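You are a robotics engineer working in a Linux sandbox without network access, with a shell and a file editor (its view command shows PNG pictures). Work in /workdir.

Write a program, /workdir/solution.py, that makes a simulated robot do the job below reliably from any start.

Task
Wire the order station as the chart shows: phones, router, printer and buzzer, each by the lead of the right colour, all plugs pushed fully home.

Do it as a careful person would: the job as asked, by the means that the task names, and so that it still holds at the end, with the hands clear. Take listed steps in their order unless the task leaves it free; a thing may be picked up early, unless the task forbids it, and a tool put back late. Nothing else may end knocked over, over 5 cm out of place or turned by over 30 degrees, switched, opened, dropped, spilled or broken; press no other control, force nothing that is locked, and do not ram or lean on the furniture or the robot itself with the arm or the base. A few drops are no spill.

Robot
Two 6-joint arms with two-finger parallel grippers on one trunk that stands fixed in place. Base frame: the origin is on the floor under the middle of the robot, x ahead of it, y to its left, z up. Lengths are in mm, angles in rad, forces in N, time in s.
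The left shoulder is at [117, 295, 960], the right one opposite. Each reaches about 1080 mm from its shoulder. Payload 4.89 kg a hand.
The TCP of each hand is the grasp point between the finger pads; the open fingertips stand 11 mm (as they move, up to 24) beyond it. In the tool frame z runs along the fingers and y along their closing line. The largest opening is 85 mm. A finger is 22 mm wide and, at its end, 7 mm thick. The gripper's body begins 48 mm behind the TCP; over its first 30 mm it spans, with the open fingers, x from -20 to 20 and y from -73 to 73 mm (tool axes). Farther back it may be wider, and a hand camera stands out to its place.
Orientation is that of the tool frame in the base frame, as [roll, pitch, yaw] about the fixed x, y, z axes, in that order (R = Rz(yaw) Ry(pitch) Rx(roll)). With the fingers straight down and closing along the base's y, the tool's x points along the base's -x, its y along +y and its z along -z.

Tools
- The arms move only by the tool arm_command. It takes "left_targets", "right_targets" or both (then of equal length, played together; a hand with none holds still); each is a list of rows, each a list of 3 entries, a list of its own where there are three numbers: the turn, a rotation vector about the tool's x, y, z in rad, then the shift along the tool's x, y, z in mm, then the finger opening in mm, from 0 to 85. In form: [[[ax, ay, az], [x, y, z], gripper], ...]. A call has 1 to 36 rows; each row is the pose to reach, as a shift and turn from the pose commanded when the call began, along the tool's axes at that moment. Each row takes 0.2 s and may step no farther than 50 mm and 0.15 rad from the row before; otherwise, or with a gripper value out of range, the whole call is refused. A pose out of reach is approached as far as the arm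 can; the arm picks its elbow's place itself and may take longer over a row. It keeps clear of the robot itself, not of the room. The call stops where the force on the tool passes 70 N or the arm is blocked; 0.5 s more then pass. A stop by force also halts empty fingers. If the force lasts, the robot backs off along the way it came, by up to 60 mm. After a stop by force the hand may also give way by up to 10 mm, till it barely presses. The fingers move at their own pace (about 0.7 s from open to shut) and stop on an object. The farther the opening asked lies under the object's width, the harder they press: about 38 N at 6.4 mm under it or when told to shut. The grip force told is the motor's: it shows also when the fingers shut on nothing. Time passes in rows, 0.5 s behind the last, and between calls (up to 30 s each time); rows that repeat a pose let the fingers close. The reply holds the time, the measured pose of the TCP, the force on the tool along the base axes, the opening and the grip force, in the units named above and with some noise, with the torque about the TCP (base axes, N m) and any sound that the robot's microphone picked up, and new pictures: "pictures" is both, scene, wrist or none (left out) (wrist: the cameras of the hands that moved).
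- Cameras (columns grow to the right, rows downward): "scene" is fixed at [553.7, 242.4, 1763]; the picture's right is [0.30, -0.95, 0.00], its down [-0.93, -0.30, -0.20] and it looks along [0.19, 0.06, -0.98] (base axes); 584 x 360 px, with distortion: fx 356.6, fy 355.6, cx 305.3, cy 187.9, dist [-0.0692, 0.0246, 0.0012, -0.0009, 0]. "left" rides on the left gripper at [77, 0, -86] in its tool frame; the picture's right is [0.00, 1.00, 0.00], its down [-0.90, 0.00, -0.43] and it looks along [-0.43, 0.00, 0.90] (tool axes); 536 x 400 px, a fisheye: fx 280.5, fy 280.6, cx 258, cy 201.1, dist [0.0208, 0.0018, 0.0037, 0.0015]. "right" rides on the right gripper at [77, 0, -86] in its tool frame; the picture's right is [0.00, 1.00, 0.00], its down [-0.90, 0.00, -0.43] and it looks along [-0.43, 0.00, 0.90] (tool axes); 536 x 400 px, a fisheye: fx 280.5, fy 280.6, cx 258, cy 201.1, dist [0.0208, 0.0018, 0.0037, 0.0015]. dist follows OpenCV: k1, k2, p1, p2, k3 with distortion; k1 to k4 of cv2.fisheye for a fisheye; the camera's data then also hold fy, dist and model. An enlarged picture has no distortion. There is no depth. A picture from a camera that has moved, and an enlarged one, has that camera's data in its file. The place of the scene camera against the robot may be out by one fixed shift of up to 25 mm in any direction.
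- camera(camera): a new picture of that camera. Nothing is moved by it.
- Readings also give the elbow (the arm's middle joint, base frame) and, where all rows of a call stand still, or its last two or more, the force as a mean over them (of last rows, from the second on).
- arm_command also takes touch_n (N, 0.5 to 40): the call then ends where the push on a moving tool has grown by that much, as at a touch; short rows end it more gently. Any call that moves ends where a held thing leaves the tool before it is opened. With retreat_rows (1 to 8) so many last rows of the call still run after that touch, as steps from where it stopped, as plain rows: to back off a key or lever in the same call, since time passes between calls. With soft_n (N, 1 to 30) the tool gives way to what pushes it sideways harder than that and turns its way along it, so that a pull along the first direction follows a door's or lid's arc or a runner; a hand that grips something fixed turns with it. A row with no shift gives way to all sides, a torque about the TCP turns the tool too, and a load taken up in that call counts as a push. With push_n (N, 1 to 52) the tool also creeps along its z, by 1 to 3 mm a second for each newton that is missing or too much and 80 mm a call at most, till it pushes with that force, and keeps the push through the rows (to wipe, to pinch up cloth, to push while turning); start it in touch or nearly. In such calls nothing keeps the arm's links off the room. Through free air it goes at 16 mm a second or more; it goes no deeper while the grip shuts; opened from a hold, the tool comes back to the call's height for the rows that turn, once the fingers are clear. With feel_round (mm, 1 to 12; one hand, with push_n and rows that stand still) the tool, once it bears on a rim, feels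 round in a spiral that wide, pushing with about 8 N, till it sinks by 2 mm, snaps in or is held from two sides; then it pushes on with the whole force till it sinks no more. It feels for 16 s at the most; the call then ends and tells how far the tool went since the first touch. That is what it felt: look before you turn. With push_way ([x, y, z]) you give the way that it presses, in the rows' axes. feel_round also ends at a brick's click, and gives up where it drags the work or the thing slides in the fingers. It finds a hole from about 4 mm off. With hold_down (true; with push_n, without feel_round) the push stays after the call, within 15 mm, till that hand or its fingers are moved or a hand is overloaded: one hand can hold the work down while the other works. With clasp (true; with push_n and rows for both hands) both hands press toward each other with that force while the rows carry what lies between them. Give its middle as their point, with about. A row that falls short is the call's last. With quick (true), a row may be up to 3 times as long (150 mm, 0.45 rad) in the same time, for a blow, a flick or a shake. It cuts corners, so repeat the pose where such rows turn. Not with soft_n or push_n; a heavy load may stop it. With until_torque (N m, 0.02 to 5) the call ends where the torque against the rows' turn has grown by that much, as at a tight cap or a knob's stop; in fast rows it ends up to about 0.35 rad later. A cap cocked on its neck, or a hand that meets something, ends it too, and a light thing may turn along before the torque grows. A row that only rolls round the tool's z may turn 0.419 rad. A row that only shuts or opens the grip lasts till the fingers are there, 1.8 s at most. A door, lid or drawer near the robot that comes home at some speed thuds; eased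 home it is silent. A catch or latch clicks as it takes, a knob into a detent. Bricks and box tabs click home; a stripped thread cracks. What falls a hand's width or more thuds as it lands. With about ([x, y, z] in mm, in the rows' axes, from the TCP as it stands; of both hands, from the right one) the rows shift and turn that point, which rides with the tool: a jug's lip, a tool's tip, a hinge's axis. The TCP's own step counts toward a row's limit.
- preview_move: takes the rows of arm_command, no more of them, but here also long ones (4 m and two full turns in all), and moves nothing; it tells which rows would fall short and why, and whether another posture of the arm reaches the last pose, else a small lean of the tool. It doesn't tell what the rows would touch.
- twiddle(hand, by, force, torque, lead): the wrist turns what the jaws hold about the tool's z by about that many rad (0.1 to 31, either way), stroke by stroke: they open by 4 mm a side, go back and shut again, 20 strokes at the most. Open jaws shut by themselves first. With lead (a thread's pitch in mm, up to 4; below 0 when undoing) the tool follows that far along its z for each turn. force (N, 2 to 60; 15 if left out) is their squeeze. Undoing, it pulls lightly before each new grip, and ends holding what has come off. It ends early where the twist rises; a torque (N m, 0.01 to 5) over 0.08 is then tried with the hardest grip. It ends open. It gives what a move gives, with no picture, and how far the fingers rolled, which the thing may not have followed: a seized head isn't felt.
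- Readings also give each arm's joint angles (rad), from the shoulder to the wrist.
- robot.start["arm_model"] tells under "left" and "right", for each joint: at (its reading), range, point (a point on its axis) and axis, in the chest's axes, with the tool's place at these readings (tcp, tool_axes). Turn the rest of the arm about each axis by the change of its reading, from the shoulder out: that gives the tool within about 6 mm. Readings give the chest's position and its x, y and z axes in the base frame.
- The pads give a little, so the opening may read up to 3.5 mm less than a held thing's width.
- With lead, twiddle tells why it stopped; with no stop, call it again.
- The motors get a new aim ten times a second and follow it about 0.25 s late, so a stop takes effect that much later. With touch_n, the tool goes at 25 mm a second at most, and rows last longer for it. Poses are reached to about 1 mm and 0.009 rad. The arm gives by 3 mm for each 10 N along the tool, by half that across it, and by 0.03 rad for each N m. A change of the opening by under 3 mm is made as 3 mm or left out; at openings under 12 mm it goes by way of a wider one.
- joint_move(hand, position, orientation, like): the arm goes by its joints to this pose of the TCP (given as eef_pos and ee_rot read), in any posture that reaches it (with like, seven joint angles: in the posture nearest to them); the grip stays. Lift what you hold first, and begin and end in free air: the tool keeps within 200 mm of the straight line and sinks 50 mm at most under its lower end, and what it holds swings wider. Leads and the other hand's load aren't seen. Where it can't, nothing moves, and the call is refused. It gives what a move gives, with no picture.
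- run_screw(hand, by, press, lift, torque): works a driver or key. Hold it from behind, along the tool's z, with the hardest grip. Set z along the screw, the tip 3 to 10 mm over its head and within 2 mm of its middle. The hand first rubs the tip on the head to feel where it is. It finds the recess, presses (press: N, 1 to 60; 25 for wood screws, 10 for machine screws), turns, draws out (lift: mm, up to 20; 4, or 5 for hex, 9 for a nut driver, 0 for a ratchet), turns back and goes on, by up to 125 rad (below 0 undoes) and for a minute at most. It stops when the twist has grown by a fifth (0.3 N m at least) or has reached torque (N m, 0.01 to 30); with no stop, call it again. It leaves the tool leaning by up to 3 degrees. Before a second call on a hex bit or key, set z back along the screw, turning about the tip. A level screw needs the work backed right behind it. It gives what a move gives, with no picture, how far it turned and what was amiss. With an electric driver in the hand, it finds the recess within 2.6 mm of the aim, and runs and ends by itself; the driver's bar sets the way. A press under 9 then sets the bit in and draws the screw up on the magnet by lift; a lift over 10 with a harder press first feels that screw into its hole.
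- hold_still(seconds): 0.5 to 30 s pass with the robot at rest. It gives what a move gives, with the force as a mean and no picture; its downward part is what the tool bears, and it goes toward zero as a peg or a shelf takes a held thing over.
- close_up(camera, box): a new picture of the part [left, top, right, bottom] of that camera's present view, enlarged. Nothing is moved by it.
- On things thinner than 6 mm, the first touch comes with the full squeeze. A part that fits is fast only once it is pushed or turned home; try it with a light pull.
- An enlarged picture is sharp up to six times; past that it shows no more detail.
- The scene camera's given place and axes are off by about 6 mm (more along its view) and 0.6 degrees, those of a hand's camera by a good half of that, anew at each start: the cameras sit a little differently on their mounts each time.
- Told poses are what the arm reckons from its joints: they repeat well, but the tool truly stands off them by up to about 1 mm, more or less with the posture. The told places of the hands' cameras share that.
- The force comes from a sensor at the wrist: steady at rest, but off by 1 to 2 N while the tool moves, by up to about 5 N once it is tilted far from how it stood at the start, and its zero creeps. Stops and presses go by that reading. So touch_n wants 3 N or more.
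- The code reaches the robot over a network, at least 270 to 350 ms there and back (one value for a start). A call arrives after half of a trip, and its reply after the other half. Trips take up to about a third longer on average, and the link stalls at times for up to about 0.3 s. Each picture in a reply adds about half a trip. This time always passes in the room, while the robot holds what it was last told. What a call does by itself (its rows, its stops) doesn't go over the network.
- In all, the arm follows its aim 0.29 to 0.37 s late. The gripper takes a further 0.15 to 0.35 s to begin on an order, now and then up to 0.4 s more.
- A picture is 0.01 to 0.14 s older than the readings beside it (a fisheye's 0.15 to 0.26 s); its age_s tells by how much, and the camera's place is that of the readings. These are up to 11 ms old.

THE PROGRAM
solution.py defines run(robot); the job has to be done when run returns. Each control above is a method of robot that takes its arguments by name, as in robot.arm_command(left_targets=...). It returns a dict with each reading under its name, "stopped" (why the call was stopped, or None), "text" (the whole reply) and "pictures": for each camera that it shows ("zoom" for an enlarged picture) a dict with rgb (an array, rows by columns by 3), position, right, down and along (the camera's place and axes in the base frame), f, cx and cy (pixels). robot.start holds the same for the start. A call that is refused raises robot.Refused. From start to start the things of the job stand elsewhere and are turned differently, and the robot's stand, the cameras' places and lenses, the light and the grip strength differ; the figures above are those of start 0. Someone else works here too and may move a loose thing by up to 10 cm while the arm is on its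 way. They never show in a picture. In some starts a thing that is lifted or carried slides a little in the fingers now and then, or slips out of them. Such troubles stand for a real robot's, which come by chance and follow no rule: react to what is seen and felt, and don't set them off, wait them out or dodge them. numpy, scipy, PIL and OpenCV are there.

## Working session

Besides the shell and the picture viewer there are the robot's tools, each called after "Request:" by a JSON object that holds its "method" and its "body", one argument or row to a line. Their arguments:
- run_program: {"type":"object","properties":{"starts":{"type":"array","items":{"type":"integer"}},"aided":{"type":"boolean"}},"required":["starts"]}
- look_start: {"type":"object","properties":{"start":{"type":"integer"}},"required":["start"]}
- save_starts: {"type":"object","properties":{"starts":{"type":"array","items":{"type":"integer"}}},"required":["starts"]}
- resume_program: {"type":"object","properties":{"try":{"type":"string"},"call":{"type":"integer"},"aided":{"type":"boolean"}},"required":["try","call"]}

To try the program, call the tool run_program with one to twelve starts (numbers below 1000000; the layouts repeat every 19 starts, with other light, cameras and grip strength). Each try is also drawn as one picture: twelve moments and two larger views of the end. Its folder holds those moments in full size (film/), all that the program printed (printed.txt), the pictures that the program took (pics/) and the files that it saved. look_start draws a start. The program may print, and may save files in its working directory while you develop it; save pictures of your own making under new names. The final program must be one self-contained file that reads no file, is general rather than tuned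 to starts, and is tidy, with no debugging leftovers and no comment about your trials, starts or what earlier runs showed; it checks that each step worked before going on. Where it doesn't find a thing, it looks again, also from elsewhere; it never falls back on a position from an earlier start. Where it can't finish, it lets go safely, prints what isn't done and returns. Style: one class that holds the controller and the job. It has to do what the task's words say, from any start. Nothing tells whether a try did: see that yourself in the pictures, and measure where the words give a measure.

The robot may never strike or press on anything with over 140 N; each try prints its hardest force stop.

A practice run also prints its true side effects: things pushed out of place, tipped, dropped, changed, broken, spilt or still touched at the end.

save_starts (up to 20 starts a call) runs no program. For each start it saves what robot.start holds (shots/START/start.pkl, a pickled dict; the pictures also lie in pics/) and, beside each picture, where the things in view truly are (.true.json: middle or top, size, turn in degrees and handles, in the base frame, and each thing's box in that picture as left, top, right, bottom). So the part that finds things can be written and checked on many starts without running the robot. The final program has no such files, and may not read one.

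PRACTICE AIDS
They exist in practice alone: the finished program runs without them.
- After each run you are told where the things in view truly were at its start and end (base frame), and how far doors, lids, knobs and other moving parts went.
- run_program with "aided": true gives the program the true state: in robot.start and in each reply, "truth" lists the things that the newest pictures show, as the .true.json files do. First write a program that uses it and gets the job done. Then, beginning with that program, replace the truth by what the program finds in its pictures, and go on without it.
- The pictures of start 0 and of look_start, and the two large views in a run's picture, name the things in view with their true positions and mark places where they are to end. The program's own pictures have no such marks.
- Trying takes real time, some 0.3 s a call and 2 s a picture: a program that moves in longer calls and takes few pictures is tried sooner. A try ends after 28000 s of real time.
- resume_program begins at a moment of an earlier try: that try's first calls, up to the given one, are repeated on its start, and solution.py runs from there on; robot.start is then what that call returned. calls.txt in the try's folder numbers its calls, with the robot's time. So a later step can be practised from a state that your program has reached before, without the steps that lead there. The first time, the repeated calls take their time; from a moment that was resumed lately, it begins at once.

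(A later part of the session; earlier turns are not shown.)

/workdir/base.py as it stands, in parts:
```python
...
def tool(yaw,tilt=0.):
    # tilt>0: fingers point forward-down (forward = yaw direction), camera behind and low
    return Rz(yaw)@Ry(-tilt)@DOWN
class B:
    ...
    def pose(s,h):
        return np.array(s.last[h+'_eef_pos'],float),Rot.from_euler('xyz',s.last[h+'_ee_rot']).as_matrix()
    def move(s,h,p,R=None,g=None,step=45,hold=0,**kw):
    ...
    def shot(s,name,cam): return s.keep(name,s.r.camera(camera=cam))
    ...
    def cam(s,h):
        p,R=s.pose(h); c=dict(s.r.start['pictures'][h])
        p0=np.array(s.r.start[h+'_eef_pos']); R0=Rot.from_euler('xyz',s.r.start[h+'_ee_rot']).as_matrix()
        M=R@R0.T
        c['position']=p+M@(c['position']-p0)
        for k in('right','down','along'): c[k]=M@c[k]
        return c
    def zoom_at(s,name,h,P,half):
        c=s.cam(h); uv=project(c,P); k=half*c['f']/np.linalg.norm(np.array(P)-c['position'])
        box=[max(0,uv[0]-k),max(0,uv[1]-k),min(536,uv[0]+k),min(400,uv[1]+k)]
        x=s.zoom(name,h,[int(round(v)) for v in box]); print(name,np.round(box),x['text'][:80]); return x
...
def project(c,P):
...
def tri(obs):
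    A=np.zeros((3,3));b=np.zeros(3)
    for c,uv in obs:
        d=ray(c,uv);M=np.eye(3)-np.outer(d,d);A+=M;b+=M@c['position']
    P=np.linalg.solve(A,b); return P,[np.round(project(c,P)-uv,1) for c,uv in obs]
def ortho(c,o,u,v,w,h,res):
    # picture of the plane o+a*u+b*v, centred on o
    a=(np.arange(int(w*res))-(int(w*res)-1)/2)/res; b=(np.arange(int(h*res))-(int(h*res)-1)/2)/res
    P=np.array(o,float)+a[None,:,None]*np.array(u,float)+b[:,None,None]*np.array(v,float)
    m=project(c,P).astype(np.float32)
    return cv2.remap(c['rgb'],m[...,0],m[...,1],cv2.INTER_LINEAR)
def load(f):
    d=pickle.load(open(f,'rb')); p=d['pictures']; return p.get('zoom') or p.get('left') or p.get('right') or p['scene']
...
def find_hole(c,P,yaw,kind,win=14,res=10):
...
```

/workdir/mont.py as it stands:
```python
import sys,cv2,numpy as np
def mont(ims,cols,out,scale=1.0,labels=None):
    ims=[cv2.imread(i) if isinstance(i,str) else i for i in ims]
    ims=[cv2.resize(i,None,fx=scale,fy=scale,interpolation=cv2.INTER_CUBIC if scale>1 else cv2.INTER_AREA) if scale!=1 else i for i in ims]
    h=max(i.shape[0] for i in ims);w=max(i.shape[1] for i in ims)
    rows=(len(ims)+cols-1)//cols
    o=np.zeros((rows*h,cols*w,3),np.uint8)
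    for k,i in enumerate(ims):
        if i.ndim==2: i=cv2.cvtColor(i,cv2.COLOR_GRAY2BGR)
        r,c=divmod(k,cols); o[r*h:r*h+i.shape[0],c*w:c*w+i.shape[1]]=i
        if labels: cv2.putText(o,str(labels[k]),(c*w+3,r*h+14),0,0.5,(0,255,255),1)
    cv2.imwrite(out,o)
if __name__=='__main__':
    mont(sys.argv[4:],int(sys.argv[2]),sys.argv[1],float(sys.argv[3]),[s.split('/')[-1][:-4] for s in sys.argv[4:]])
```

View /workdir/v/a.png

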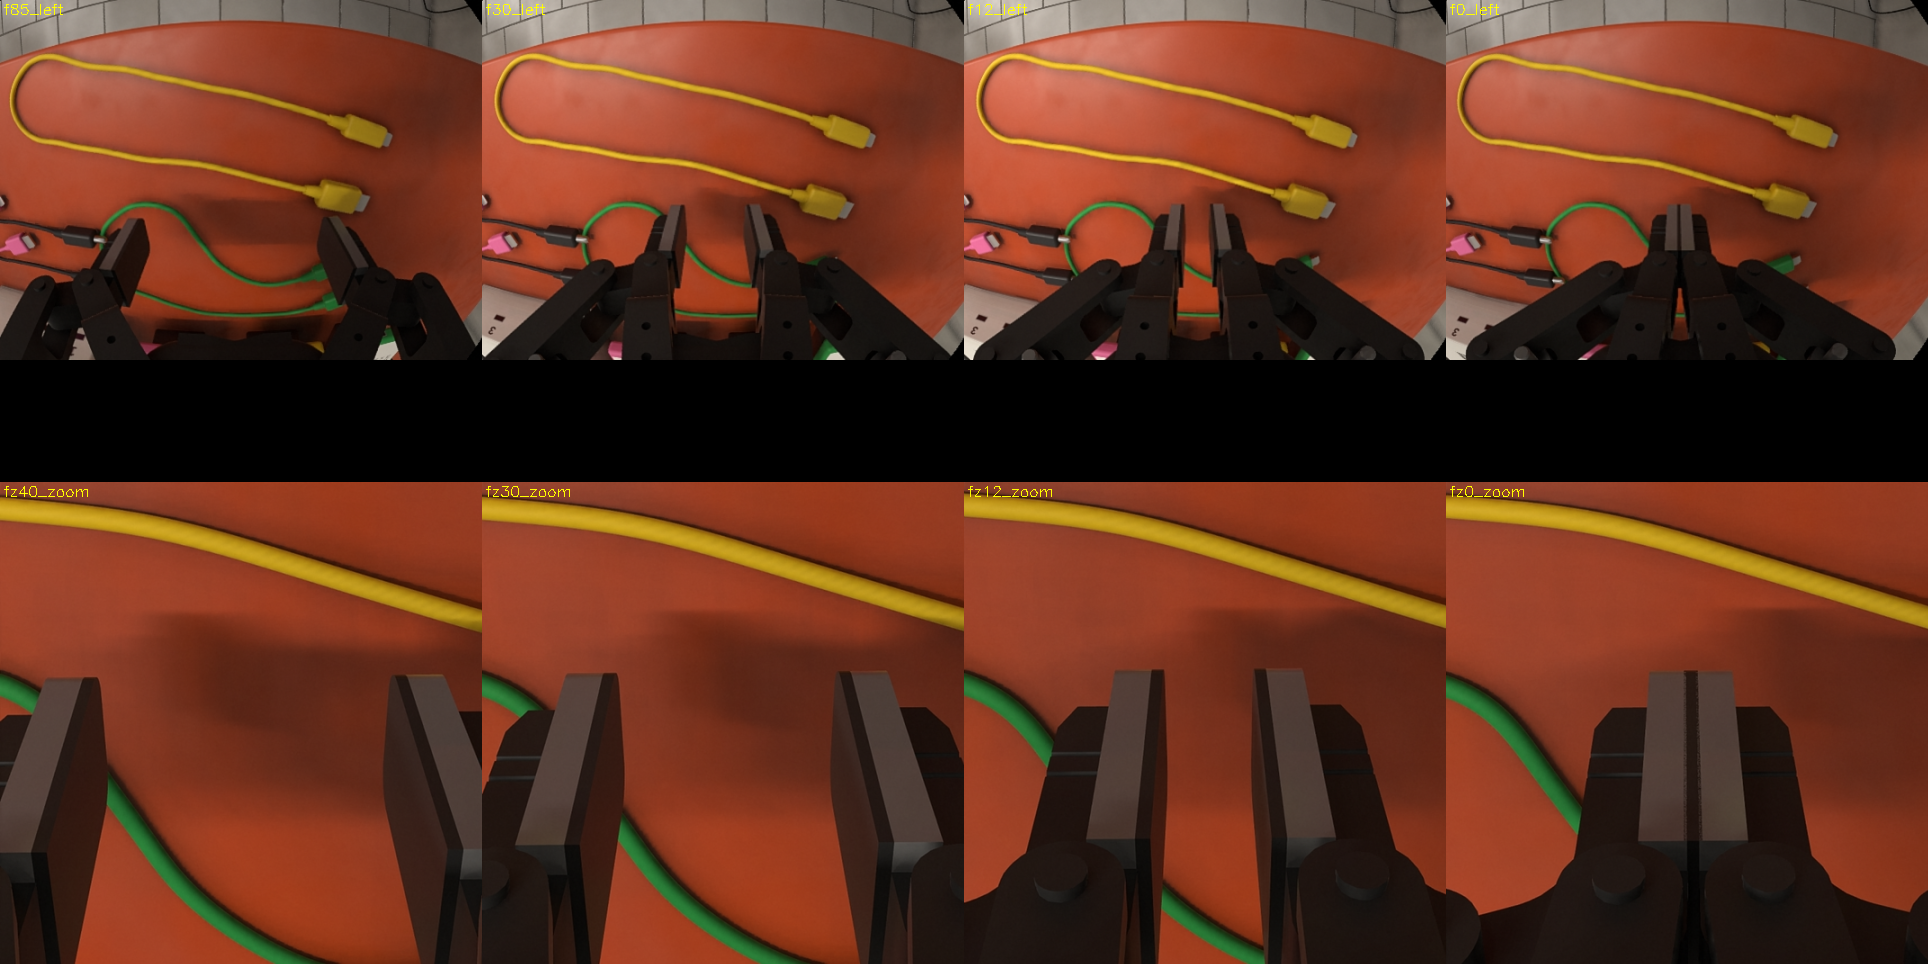

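```bash
cd /workdir; cat >> base.py <<'E'
PLUG=dict(A=(17,10,9.),C=(13,9,6.5),D=(12,12,9.5),L=(15,12,13.),J=(11,11,14.))
def hv(a): return np.array([np.cos(a),np.sin(a),0.])
E
cat > solution.py <<'E'
import sys; sys.path.insert(0,'/workdir')
from base import *
def truth(b,name,w):
    x=b.r.camera(camera='left')
    return [t for t in x['truth'] if t['name']==name and abs(t['size'][0]-w)<.6]
def run(r):
    b=B(r); h='left'; tilt=0.15; t0=time.time()
    for kind,S in (('C',[816.5,584.,779]),('A',[814.5,325.9,779.1])):
        S=np.array(S); w,hh,tl=PLUG[kind]
        b.move(h,S+[-45,0,25],tool(0,tilt),g=85); c=b.zoom_at(kind+'s0',h,S,22)['pictures']['zoom']; P0,_=find_hole(c,S,0,kind); o=[(c,project(c,P0))]
        b.move(h,S+[-45,30,25],tool(0,tilt),g=85); c=b.zoom_at(kind+'s1',h,S,22)['pictures']['zoom']; P0,_=find_hole(c,S,0,kind); o+=[(c,project(c,P0))]
        S,e=tri(o); print('socket',S,e); S=S+[0,-1.2,1.0]
        b.move(h,[700,560,900],tool(0,0))
        t=truth(b,'yellow plug',w)[0]; print(t)
        a=np.radians(t['yaw']+90); front=np.array(t['centre'])+hv(a)*((38+tl)/2-tl); front[2]=740+hh/2
        R=tool(a,tilt); tipc=front-hv(a)*17; tipc[2]=740+1.5+0.5
        p=tipc-R[:,2]*23.5
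        b.move(h,p+[0,0,40],R,g=w+10,hold=2); b.zoom_at(kind+'pre',h,front,30)
        b.move(h,p,step=15,hold=1); x=b.move(h,p,g=0,hold=1); print(x['left_finger_force'])
        b.zoom_at(kind+'grip',h,front,22)
        q,Q=b.pose(h); tip=Q.T@(front+hv(a)*tl-q); print('tip',tip)
        b.move(h,p+[0,0,50],step=20); print(truth(b,'yellow plug',w))
        R=tool(0,tilt); pin=S-R@tip
        b.move(h,pin+[-40,0,15],R,step=25); b.shot(kind+'carry',h)
        b.move(h,pin+[-3,0,0],step=10,hold=1); b.zoom_at(kind+'at',h,S,22); print(truth(b,'yellow plug',w))
        for d in np.arange(-1,tl+5.1,1.5):
            x=b.move(h,pin+[d,0,0],hold=2); print('   d',d,x['left_wrist_torque'],[l for l in x['text'].split('\n') if 'sound' in l or 'click' in l or 'heard' in l])
            if x['left_force'][0]<-30: break
        b.zoom_at(kind+'in',h,S,22); print(truth(b,'yellow plug',w))
        b.move(h,b.pose(h)[0],hold=1)
        b.move(h,b.cmd[h][0],g=w+8,hold=2); b.move(h,b.cmd[h][0]+[0,0,60],step=20); b.shot(kind+'after',h);print(truth(b,'yellow plug',w))
        print('real',time.time()-t0)
    b.move('left',[600,500,1000],tool(0,0))
E
```

```text
(no output)
```

Request:
{"method": "run_program", "body": {
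  "starts": [0],
  "aided": true
}}

```text
start 0: the program ran to its end; ended at 99 s after 71 calls; force stops 0; side effects: none; picture: runs/005_start0/film.png
truly, at the start (base frame, mm): green lead middle [765.0, 518.0, 742.0]; green plug middle [795.0, 638.0, 745.0], turned 24.0 degrees; green plug middle [755.0, 619.0, 744.0], turned 24.0 degrees; yellow lead middle [639.0, 493.0, 742.0]; yellow plug middle [691.0, 611.0, 745.0], turned -14.0 degrees; yellow plug middle [648.0, 621.0, 744.0], turned -14.0 degrees; pink lead middle [762.0, 224.0, 743.0]; pink plug middle [739.0, 352.0, 745.0], turned 18.0 degrees; pink plug middle [701.0, 335.0, 745.0], turned 20.0 degrees; black lead middle [739.0, 303.0, 743.0]; black plug middle [767.0, 428.0, 746.0], turned 1.0 degrees; black plug middle [723.0, 431.0, 746.0], turned -4.0 degrees; blue lead middle [725.0, -25.0, 742.0]; blue plug middle [774.0, 96.0, 746.0], turned -12.0 degrees; blue plug middle [731.0, 105.0, 746.0], turned -12.0 degrees; white lead middle [639.0, -2.0, 742.0]
truly, at the end (base frame, mm): green lead middle [765.0, 518.0, 742.0]; green plug middle [795.0, 638.0, 745.0], turned 24.0 degrees; green plug middle [756.0, 619.0, 744.0], turned 24.0 degrees; yellow lead middle [723.0, 391.0, 760.0]; yellow plug middle [800.0, 325.0, 780.0], turned -90.0 degrees; yellow plug middle [780.0, 531.0, 746.0], turned 30.0 degrees; pink lead middle [763.0, 222.0, 743.0]; pink plug middle [739.0, 352.0, 745.0], turned 18.0 degrees; pink plug middle [698.0, 328.0, 746.0], turned 28.0 degrees; black lead middle [739.0, 303.0, 743.0]; black plug middle [767.0, 428.0, 746.0], turned 1.0 degrees; black plug middle [723.0, 431.0, 746.0], turned -4.0 degrees; blue lead middle [725.0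, -25.0, 742.0]; blue plug middle [774.0, 96.0, 746.0], turned -12.0 degrees; blue plug middle [731.0, 105.0, 746.0], turned -12.0 degrees; white lead middle [639.0, -2.0, 742.0]
ellow plug', 'centre': [787.0, 327.0, 780.0], 'size': [17.0, 10.0, 47.0], 'yaw': -90.0, 'tilt': 90, 'foot_top_z': [774.0, 785.0]}]
move left [783.2 326.1 800.2] err [-0.1  0.2 -0.8] [0.004 0.002 0.001] F [-0.2, 0.2, -0.3] open 17.3 None
   d -1.0 [-0.02, 0.0, 0.01] []
move left [784.7 326.1 800.2] err [-0.7  0.8 -0.8] [0.004 0.002 0.001] F [-0.4, 0.1, -0.1] open 17.3 None
   d 0.5 [-0.02, -0.03, 0.03] []
move left [786.2 326.1 800.2] err [-0.6 -0.  -0.4] [0.004 0.002 0.001] F [-3.3, -0.4, 1.6] open 17.3 None
   d 2.0 [0.0, 0.01, 0.02] []
move left [787.7 326.1 800.2] err [-1.9 -0.1 -0.3] [0.002 0.005 0.001] F [-6.1, -1.7, 1.2] open 17.3 None
   d 3.5 [0.0, 0.06, -0.01] []
move left [789.2 326.1 800.2] err [-1.9 -0.7 -0.2] [ 0.002  0.007 -0.001] F [-7.3, -2.4, 0.5] open 17.3 None
   d 5.0 [-0.05, 0.09, -0.04] []
move left [790.7 326.1 800.2] err [-3.  -0.8 -0.1] [ 0.002  0.008 -0.001] F [-9.1, -1.7, 0.9] open 17.3 None
   d 6.5 [-0.08, 0.1, -0.02] []
move left [792.2 326.1 800.2] err [-3.3 -0.9  0.1] [ 0.002  0.01  -0.001] F [-9.9, -2.1, 0.5] open 17.3 None
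   d 8.0 [-0.1, 0.15, -0.05] []
move left [793.7 326.1 800.2] err [-4.  -0.8 -0.1] [ 0.002  0.012 -0.001] F [-13.0, -2.5, 1.5] open 16.7 None
   d 9.5 [-0.11, 0.22, -0.06] []
move left [795.2 326.1 800.2] err [-4.9 -0.8  0.1] [ 0.002  0.014 -0.001] F [-14.9, -2.2, 2.3] open 16.7 None
   d 11.0 [-0.09, 0.26, -0.05] []
move left [796.7 326.1 800.2] err [-3.1 -1.  -0. ] [ 0.002  0.009 -0.001] F [-8.5, -1.2, 1.6] open 16.7 None
   d 12.5 [-0.1, 0.14, -0.03] ['heard: snap']
move left [798.2 326.1 800.2] err [-3.8 -0.9 -0. ] [ 0.002  0.01  -0.001] F [-12.3, -1.8, 2.3] open 16.7 None
   d 14.0 [-0.09, 0.19, -0.04] []
Ain [213. 231. 300. 317.] 5.73 times; it has an f, cx and cy of its own
[{'name': 'yellow plug', 'centre': [800.0, 325.0, 780.0], 'size': [17.0, 10.0, 47.0], 'yaw': -90.0, 'tilt': 89, 'foot_top_z': [775.0, 786.0]}]
move left [794.4 325.2 800.2] err [-0.1 -0.1 -0.2] [0.004 0.001 0.   ] F [-0.8, 0.1, -1.4] open 16.7 None
move left [794.4 325.2 800.2] err [-0.1 -0.1 -0.2] [0.004 0.001 0.   ] F [0.2, 0.1, -0.6] open 24.8 None
move left [794.4 325.2 860.2] err [-0.5 -0.3 -0.4] [0.004 0.001 0.   ] F [-0.2, -0.1, -0.5] open 24.8 None
[{'name': 'yellow plug', 'centre': [800.0, 325.0, 780.0], 'size': [17.0, 10.0, 47.0], 'yaw': -90.0, 'tilt': 90, 'foot_top_z': [775.0, 785.0]}]
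real 207.98252511024475
move left [ 600.  500. 1000.] err [-0.1  0.1 -0.5] [ 0.004 -0.004 -0.001] F [-0.1, 0.2, -0.2] open 24.8 None
```

```bash
cd /workdir; R=runs/005_start0; cut -c1-330 $R/printed.txt | head -75; python3 mont.py v/a.png 4 0.9 $R/C{pre,grip,at,in}_zoom.png $R/A{pre,grip,at,in}_zoom.png $R/{Ccarry,Cafter,Acarry,Aafter}_left.png
```

```text
move left [771.5 584.  804. ] err [-0.4 -0.3 -0.8] [ 0.002  0.003 -0.001] F [0.1, 0.2, -0.3] open 85.1 None
Cs0 [219. 260. 294. 335.] 6.27 times; it has an f, cx and cy of its own
move left [771.5 614.  804. ] err [-0.1 -0.3 -0.2] [ 0.002 -0.    -0.001] F [-0.2, -0.6, -0.1] open 85.1 None
Cs1 [169. 259. 242. 332.] 6.18 times; it has an f, cx and cy of its own
socket [812.09406551 584.9990628  780.00327039] [array([-0.2,  1.2]), array([-0. , -1.2])]
move left [700. 560. 900.] err [ 0.   0.2 -0.3] [ 0.001 -0.005 -0.002] F [0.0, -0.4, -0.3] open 85.1 None
{'name': 'yellow plug', 'centre': [648.0, 621.0, 744.0], 'size': [13.0, 9.0, 44.0], 'yaw': -14.0, 'tilt': 90, 'foot_top_z': [740.0, 749.0]}
move left [646.8 616.4 805.2] err [-0.   0.9 -0. ] [ 0.002 -0.001 -0.004] F [0.2, -0.2, -0.6] open 22.9 None
Cpre [207. 175. 305. 272.] 5.30 times; it has an f, cx and cy of its own
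move left [646.8 616.4 765.2] err [-0.6  0.5  0.1] [ 0.002 -0.001 -0.006] F [-0.2, -0.3, -0.1] open 22.9 None
move left [646.8 616.4 765.2] err [-0.7  0.5 -0. ] [ 0.002 -0.001 -0.006] F [0.1, -0.1, -0.1] open 13.1 None
37.9
Cgrip [212. 230. 297. 316.] 5.74 times; it has an f, cx and cy of its own
tip [-23.25033942  -0.68082025  24.50338042]
move left [646.8 616.4 815.2] err [-0.6  0.2 -0.5] [-0.    -0.001 -0.006] F [-0.1, -0.3, -0.5] open 13.1 None
[{'name': 'yellow plug', 'centre': [648.0, 621.0, 794.0], 'size': [13.0, 9.0, 44.0], 'yaw': -14.0, 'tilt': 90, 'foot_top_z': [790.0, 799.0]}]
move left [745.4 584.5 816.8] err [-0.6  0.1 -0.6] [ 0.004  0.002 -0.001] F [-0.1, 0.0, -0.5] open 13.1 None
move left [782.4 584.5 801.8] err [-0.3  0.3  0.1] [0.004 0.002 0.   ] F [-1.0, -0.1, -0.1] open 12.8 None
Cat [213. 245. 295. 326.] 5.95 times; it has an f, cx and cy of its own
[{'name': 'yellow plug', 'centre': [786.0, 585.0, 781.0], 'size': [13.0, 9.0, 44.0], 'yaw': -90.0, 'tilt': 90, 'foot_top_z': [777.0, 786.0]}]
move left [784.4 584.5 801.8] err [-0.3  0.1  0.1] [0.004 0.002 0.   ] F [-0.6, 0.0, 0.0] open 12.8 None
   d -1.0 [-0.03, -0.06, 0.0] []
move left [785.9 584.5 801.8] err [-0.8  0.4  0.1] [0.004 0.002 0.   ] F [-0.8, -0.3, -0.1] open 12.8 None
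   d 0.5 [0.02, -0.07, 0.0] []
move left [787.4 584.5 801.8] err [-0.2  0.   0.1] [0.004 0.002 0.   ] F [-0.3, -0.3, -0.7] open 12.8 None
   d 2.0 [0.01, -0.01, 0.04] []
move left [788.9 584.5 801.8] err [-0.6  0.4  0.1] [0.004 0.002 0.   ] F [-0.1, 0.3, -0.4] open 12.8 None
   d 3.5 [-0.06, 0.01, 0.03] []
move left [790.4 584.5 801.8] err [-1.6  0.1  0.1] [0.004 0.005 0.001] F [-5.2, 0.2, 1.0] open 12.8 None
   d 5.0 [-0.02, 0.05, 0.05] []
move left [791.9 584.5 801.8] err [-2.8  0.   0. ] [0.004 0.008 0.002] F [-9.2, -0.2, 1.9] open 12.8 None
   d 6.5 [-0.02, 0.16, 0.05] []
move left [793.4 584.5 801.8] err [-4.2  0.1  0. ] [0.002 0.012 0.002] F [-12.7, -1.1, 2.2] open 12.8 None
   d 8.0 [-0.02, 0.2, 0.05] []
move left [794.9 584.5 801.8] err [-5.6  0.   0.1] [0.004 0.015 0.004] F [-16.9, -0.5, 2.7] open 12.8 None
   d 9.5 [0.03, 0.28, 0.09] []
move left [796.4 584.5 801.8] err [-7.   0.1  0.2] [0.002 0.022 0.002] F [-23.3, -1.9, 3.6] open 12.8 None
   d 11.0 [-0.02, 0.38, 0.07] []
Cin [212. 235. 296. 320.] 5.75 times; it has an f, cx and cy of its own
[{'name': 'yellow plug', 'centre': [793.0, 585.0, 781.0], 'size': [13.0, 9.0, 44.0], 'yaw': -90.0, 'tilt': 89, 'foot_top_z': [776.0, 786.0]}]
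move left [789.4 584.6 802. ] err [-0.4 -0.1 -0.5] [0.004 0.001 0.001] F [-1.6, 0.0, -0.6] open 12.8 None
move left [789.4 584.6 802. ] err [-0.4 -0.1 -0.4] [0.004 0.001 0.001] F [-0.4, 0.0, 0.0] open 20.9 None
move left [789.4 584.6 862. ] err [ 0.   0.5 -0.1] [0.004 0.001 0.001] F [-0.3, 0.1, -0.9] open 20.9 None
[{'name': 'yellow plug', 'centre': [791.0, 583.0, 745.0], 'size': [13.0, 9.0, 44.0], 'yaw': -73.0, 'tilt': 86, 'foot_top_z': [740.0, 751.0]}]
real 87.77554607391357
move left [769.5 325.9 804.1] err [-0.1  0.2 -0.3] [0.006 0.003 0.002] F [0.2, -0.3, -0.3] open 85.1 None
As0 [218. 259. 292. 334.] 6.28 times; it has an f, cx and cy of its own
move left [769.5 355.9 804.1] err [-0.2  0.5 -0.1] [0.002 0.003 0.001] F [0.4, -0.3, -0.5] open 85.1 None
As1 [167. 259. 240. 332.] 6.16 times; it has an f, cx and cy of its own
socket [813.5617485  326.83545245 779.26852025] [array([-0.1,  1.2]), array([ 0.2, -1.2])]
move left [700. 560. 900.] err [-0.9 -0.1  0.2] [ 0.    -0.004 -0.002] F [0.4, 0.1, -0.4] open 85.1 None
{'name': 'yellow plug', 'centre': [694.0, 613.0, 745.0], 'size': [17.0, 10.0, 47.0], 'yaw': -1.0, 'tilt': 90, 'foot_top_z': [740.0, 750.0]}
move left [693.9 607.  805.2] err [-0.6  0.4  0.1] [0.002 0.002 0.   ] F [0.0, 0.2, -0.4] open 26.8 None
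Apre [206. 176. 304. 273.] 5.30 times; it has an f, cx and cy of its own
move left [693.9 607.  765.2] err [-0.5  0.2 -0.2] [ 0.002  0.002 -0.002] F [0.7, -0.4, -0.2] open 26.8 None
move left [693.9 607.  765.2] err [-0.5  0.1 -0.3] [ 0.002  0.002 -0.002] F [0.8, -0.3, -0.3] open 17.3 None
37.4
Agrip [212. 232. 298. 318.] 5.71 times; it has an f, cx and cy of its own
tip [-26.05813639  -0.48388092  24.12300377]
move left [693.9 607.  815.2] err [-0.2  0.4 -0.4] [ 0.002  0.002 -0.002] F [-0.4, -0.1, -0.5] open 17.3 None
[{'name': 'yellow plug', 'centre': [694.0, 614.0, 795.0], 'size': [17.0, 10.0, 47.0], 'yaw': -1.0, 'tilt': 90, 'foot_top_z': [790.0, 800.0]}]
move left [744.2 326.1 815.2] err [ 0.1 -0.  -0.5] [-0.004 -0.002  0.001] F [-0.5, 0.9, -0.9] open 17.3 None
move left [781.2 326.1 800.2] err [-0.4  0.6 -0.8] [0.004 0.002 0.001] F [-0.2, 0.3, -0.2] open 17.3 None
Aat [213. 251. 294. 331.] 5.95 times; it has an f, cx and cy of its own
[{'name': 'yellow plug', 'centre': [787.0, 327.0, 780.0], 'size': [17.0, 10.0, 47.0], 'yaw': -90.0, 'tilt': 90, 'foot_top_z': [774.0, 785.0]}]
move left [783.2 326.1 800.2] err [-0.1  0.2 -0.8] [0.004 0.002 0.001] F [-0.2, 0.2, -0.3] open 17.3 None
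   d -1.0 [-0.02, 0.0, 0.01] []
move left [784.7 326.1 800.2] err [-0.7  0.8 -0.8] [0.004 0.002 0.001] F [-0.4, 0.1, -0.1] open 17.3 None
   d 0.5 [-0.02, -0.03, 0.03] []
move left [786.2 326.1 800.2] err [-0.6 -0.  -0.4] [0.004 0.002 0.001] F [-3.3, -0.4, 1.6] open 17.3 None
   d 2.0 [0.0, 0.01, 0.02] []
move left [787.7 326.1 800.2] err [-1.9 -0.1 -0.3] [0.002 0.005 0.001] F [-6.1, -1.7, 1.2] open 17.3 None
   d 3.5 [0.0, 0.06, -0.01] []
move left [789.2 326.1 800.2] err [-1.9 -0.7 -0.2] [ 0.002  0.007 -0.001] F [-7.3, -2.4, 0.5] open 17.3 None
   d 5.0 [-0.05, 0.09, -0.04] []
```

View /workdir/v/a.png

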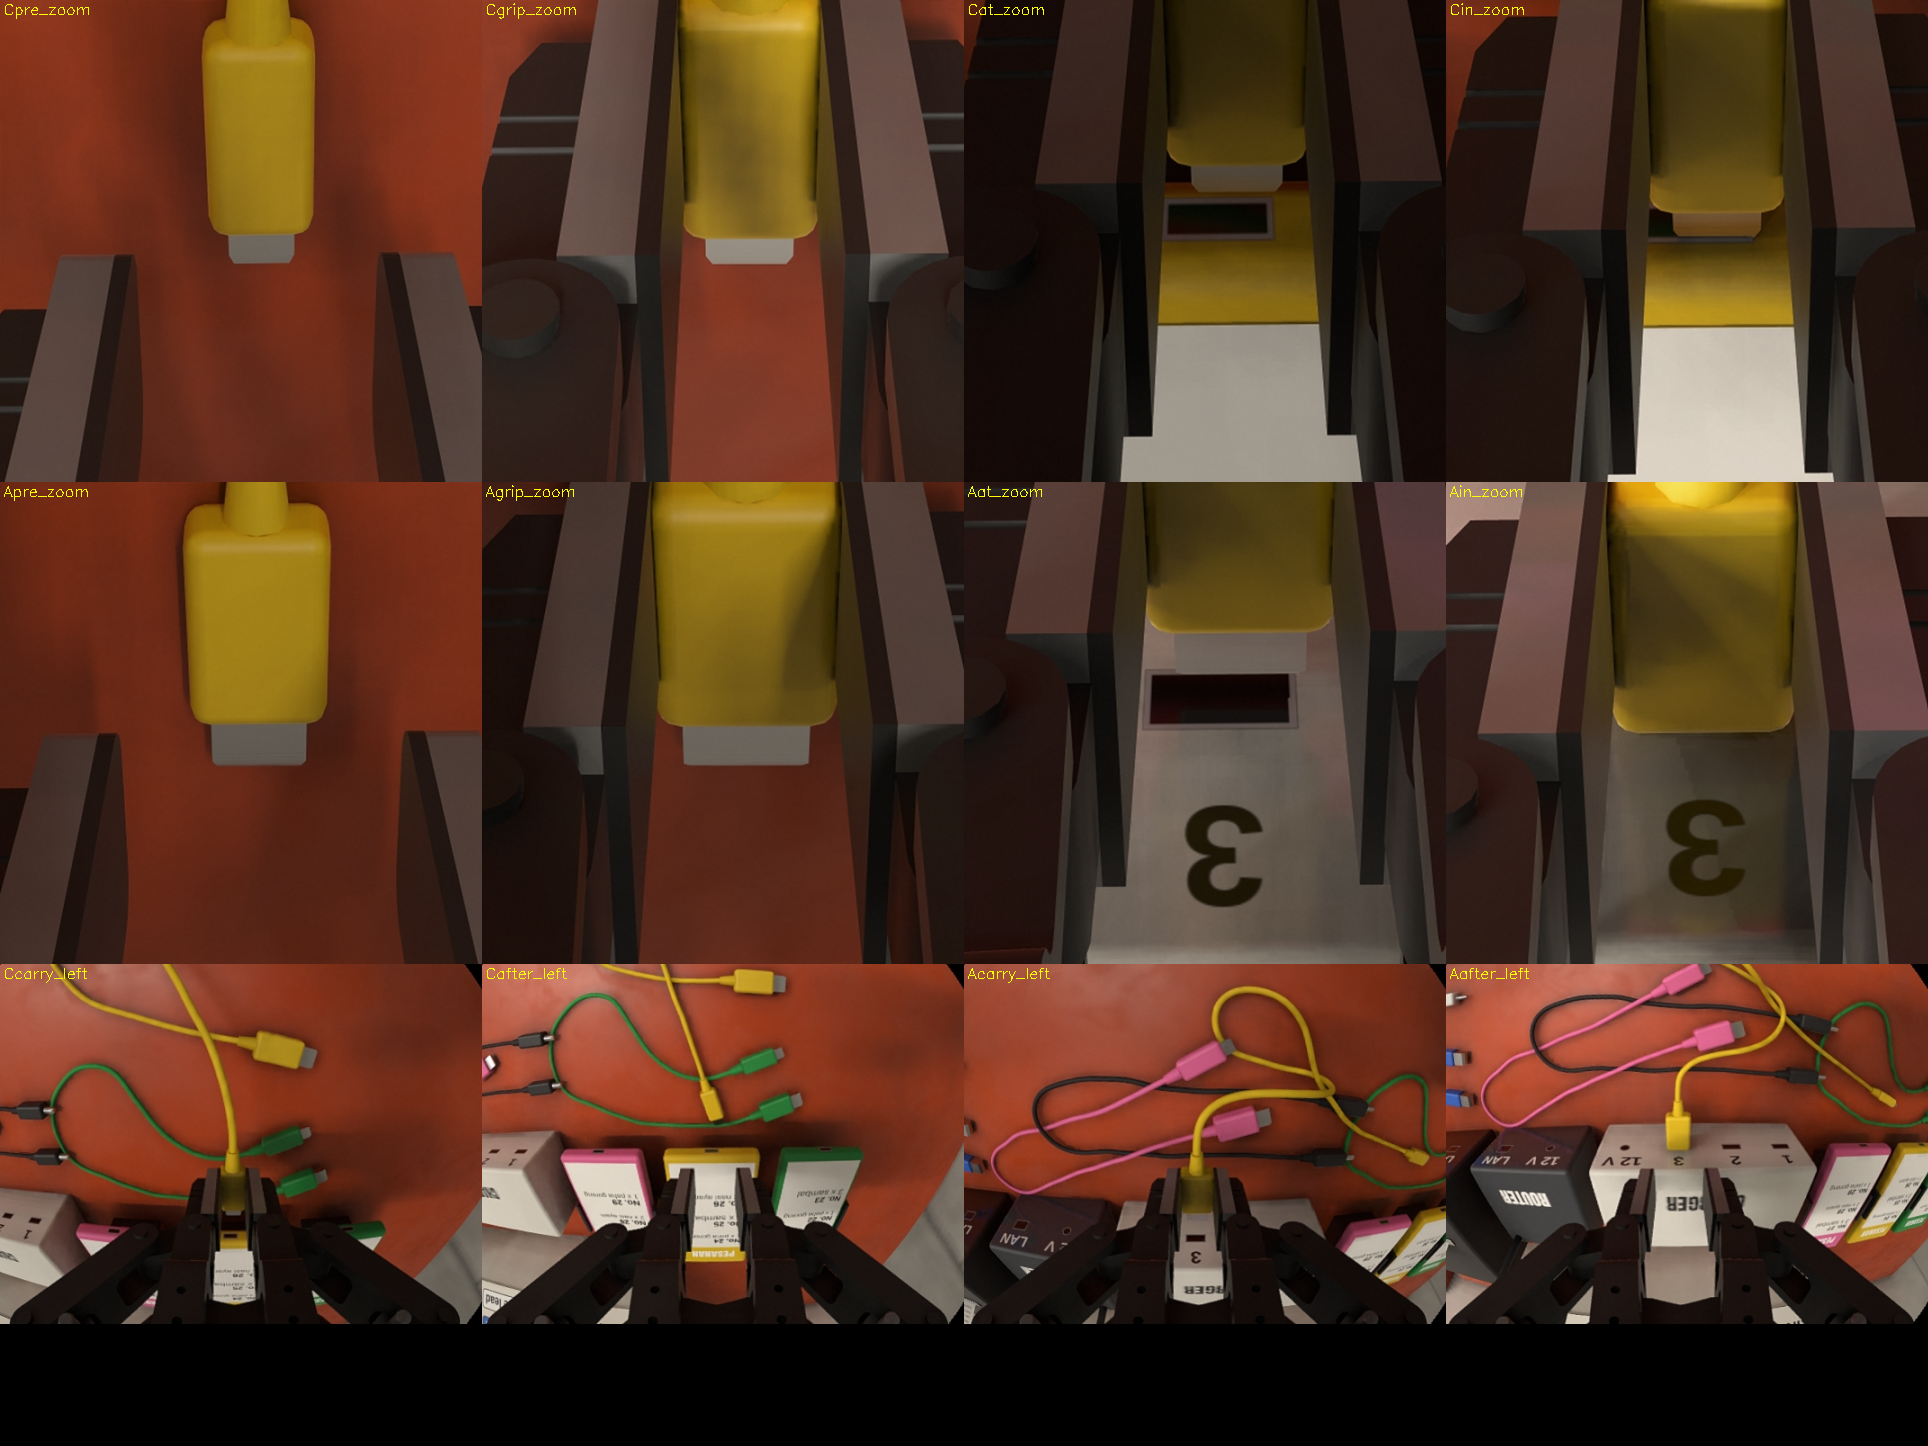

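```bash
cd /workdir; cat > t.py <<'E'
from base import *
from mont import mont
R='runs/002_start0/'
def G(im,res,o,step=20):
    im=np.ascontiguousarray(im[...,::-1]); h,w=im.shape[:2]
    for k in range(-1000,1000,step):
        x=int(round((w-1)/2-(k-o[0])*res)); y=int(round((h-1)/2-(k-o[1])*res))
        cv2.line(im,(x,0),(x,8),(0,255,255),1); cv2.line(im,(0,y),(8,y),(0,255,255),1)
        cv2.putText(im,str(k),(x-10,20),0,0.33,(0,255,255)); cv2.putText(im,str(k),(10,y+3),0,0.33,(0,255,255))
    return im
ims=[]
for f,y,x in [('003_start0/ch2',350,815),('003_start0/ro2',205,815),('003_start0/ph2',585,815),('002_start0/d',150,818.5),('002_start0/e',20,818.5),('003_start0/bell2',-20,818.5)]:
    ims.append(G(ortho(load('runs/'+f+'.pkl'),[x,y,800],[0,-1,0],[0,0,-1],220,160,2.8),2.8,(y,800)))
mont(ims,3,'v/a.png')
E
python3 t.py
```

```text
(no output)
```

View /workdir/v/a.png

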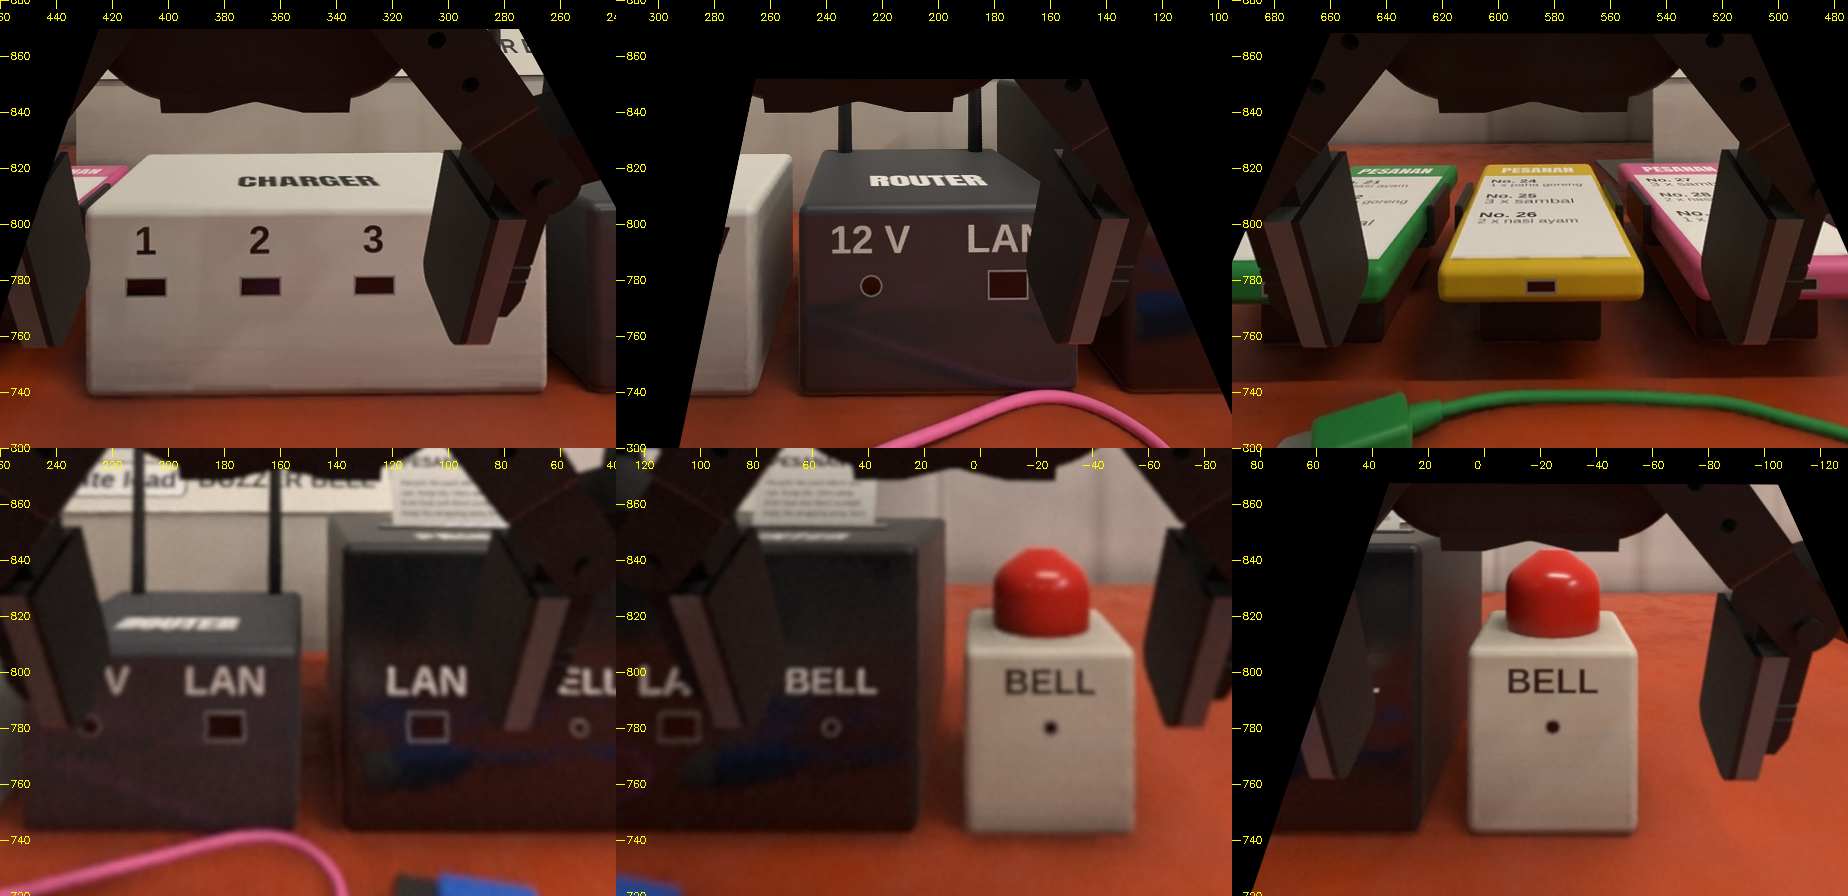

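Request:
{"method": "save_starts", "body": {
  "starts": [19,20,21,22,23,24,25,26,27,28,29,30,31,32,33,34,35,36,37]
}}

```text
shots/19: start.pkl, pics/000_scene.true.json, pics/000_right.true.json, pics/000_left.true.json
shots/20: start.pkl, pics/000_scene.true.json, pics/000_right.true.json, pics/000_left.true.json
shots/21: start.pkl, pics/000_scene.true.json, pics/000_right.true.json, pics/000_left.true.json
shots/22: start.pkl, pics/000_scene.true.json, pics/000_right.true.json, pics/000_left.true.json
shots/23: start.pkl, pics/000_scene.true.json, pics/000_right.true.json, pics/000_left.true.json
shots/24: start.pkl, pics/000_scene.true.json, pics/000_right.true.json, pics/000_left.true.json
shots/25: start.pkl, pics/000_scene.true.json, pics/000_right.true.json, pics/000_left.true.json
shots/26: start.pkl, pics/000_scene.true.json, pics/000_right.true.json, pics/000_left.true.json
shots/27: start.pkl, pics/000_scene.true.json, pics/000_right.true.json, pics/000_left.true.json
shots/28: start.pkl, pics/000_scene.true.json, pics/000_right.true.json, pics/000_left.true.json
shots/29: start.pkl, pics/000_scene.true.json, pics/000_right.true.json, pics/000_left.true.json
shots/30: start.pkl, pics/000_scene.true.json, pics/000_right.true.json, pics/000_left.true.json
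shots/31: start.pkl, pics/000_scene.true.json, pics/000_right.true.json, pics/000_left.true.json
shots/32: start.pkl, pics/000_scene.true.json, pics/000_right.true.json, pics/000_left.true.json
shots/33: start.pkl, pics/000_scene.true.json, pics/000_right.true.json, pics/000_left.true.json
shots/34: start.pkl, pics/000_scene.true.json, pics/000_right.true.json, pics/000_left.true.json
shots/35: start.pkl, pics/000_scene.true.json, pics/000_right.true.json, pics/000_left.true.json
shots/36: start.pkl, pics/000_scene.true.json, pics/000_right.true.json, pics/000_left.true.json
shots/37: start.pkl, pics/000_scene.true.json, pics/000_right.true.json, pics/000_left.true.json
```

```bash
cd /workdir; cat > t.py <<'E'
from base import *
from mont import mont
import json
def G(im,res,o,step=50):
    im=np.ascontiguousarray(im[...,::-1]); h,w=im.shape[:2]
    for k in range(-1000,1400,step):
        x=int(round((w-1)/2-(k-o[0])*res)); y=int(round((h-1)/2-(k-o[1])*res))
        cv2.line(im,(x,0),(x,8),(0,255,255),1); cv2.line(im,(0,y),(8,y),(0,255,255),1)
        cv2.putText(im,str(k),(x-10,20),0,0.33,(0,255,255)); cv2.putText(im,str(k),(10,y+3),0,0.33,(0,255,255))
    return im
ims=[];L=[0,19,2,21,5,8,9,13,17,3]
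for i in L:
    c=pickle.load(open(f'shots/{i}/start.pkl','rb'))['pictures']['scene']
    ims.append(G(ortho(c,[870,330,795],[0,-1,0],[-1,0,0],950,360,1.0),1.0,(330,870)))
mont(ims,2,'v/a.png',1,L)
for i in (0,19,2,21,14,33):
    d=pickle.load(open(f'shots/{i}/start.pkl','rb'))
    print(i,d['left_eef_pos'],d['pictures']['scene']['position'],[t['centre'] for t in json.load(open(f'shots/{i}/pics/000_scene.true.json'))['things']][:6])
E
python3 t.py
```

```text
0 [572.9, 507.5, 1050.3] [ 553.7  242.4 1763. ] [[765.0, 518.0, 742.0], [795.0, 638.0, 745.0], [755.0, 619.0, 744.0], [639.0, 493.0, 742.0], [691.0, 611.0, 745.0], [648.0, 621.0, 744.0]]
19 [494.4, 511.0, 1046.7] [ 149.6  908.  1139.1] [[765.0, 518.0, 742.0], [795.0, 638.0, 745.0], [755.0, 619.0, 744.0], [639.0, 493.0, 742.0], [691.0, 611.0, 745.0], [648.0, 621.0, 744.0]]
2 [484.5, 420.1, 1050.4] [ 497.1  435.3 1828. ] [[811.0, 581.0, 742.0], [849.0, 704.0, 745.0], [810.0, 683.0, 744.0], [688.0, 614.0, 742.0], [755.0, 725.0, 745.0], [714.0, 739.0, 744.0]]
21 [449.5, 507.6, 1055.2] [ 735.2 -289.6 1648.7] [[811.0, 581.0, 742.0], [849.0, 704.0, 745.0], [810.0, 683.0, 744.0], [688.0, 614.0, 742.0], [755.0, 725.0, 745.0], [714.0, 739.0, 744.0]]
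14 [472.0, -45.9, 1112.9] [ 543.9 -309.3 1804.9] [[888.0, -226.0, 742.0], [1002.0, -167.0, 745.0], [975.0, -133.0, 744.0], [683.0, -187.0, 742.0], [806.0, -146.0, 745.0], [784.0, -108.0, 744.0]]
33 [559.8, -29.9, 1021.0] [ 786.8  484.2 1077. ] [[888.0, -226.0, 742.0], [1002.0, -167.0, 745.0], [975.0, -133.0, 744.0], [683.0, -187.0, 742.0], [806.0, -146.0, 745.0], [784.0, -108.0, 744.0]]
```

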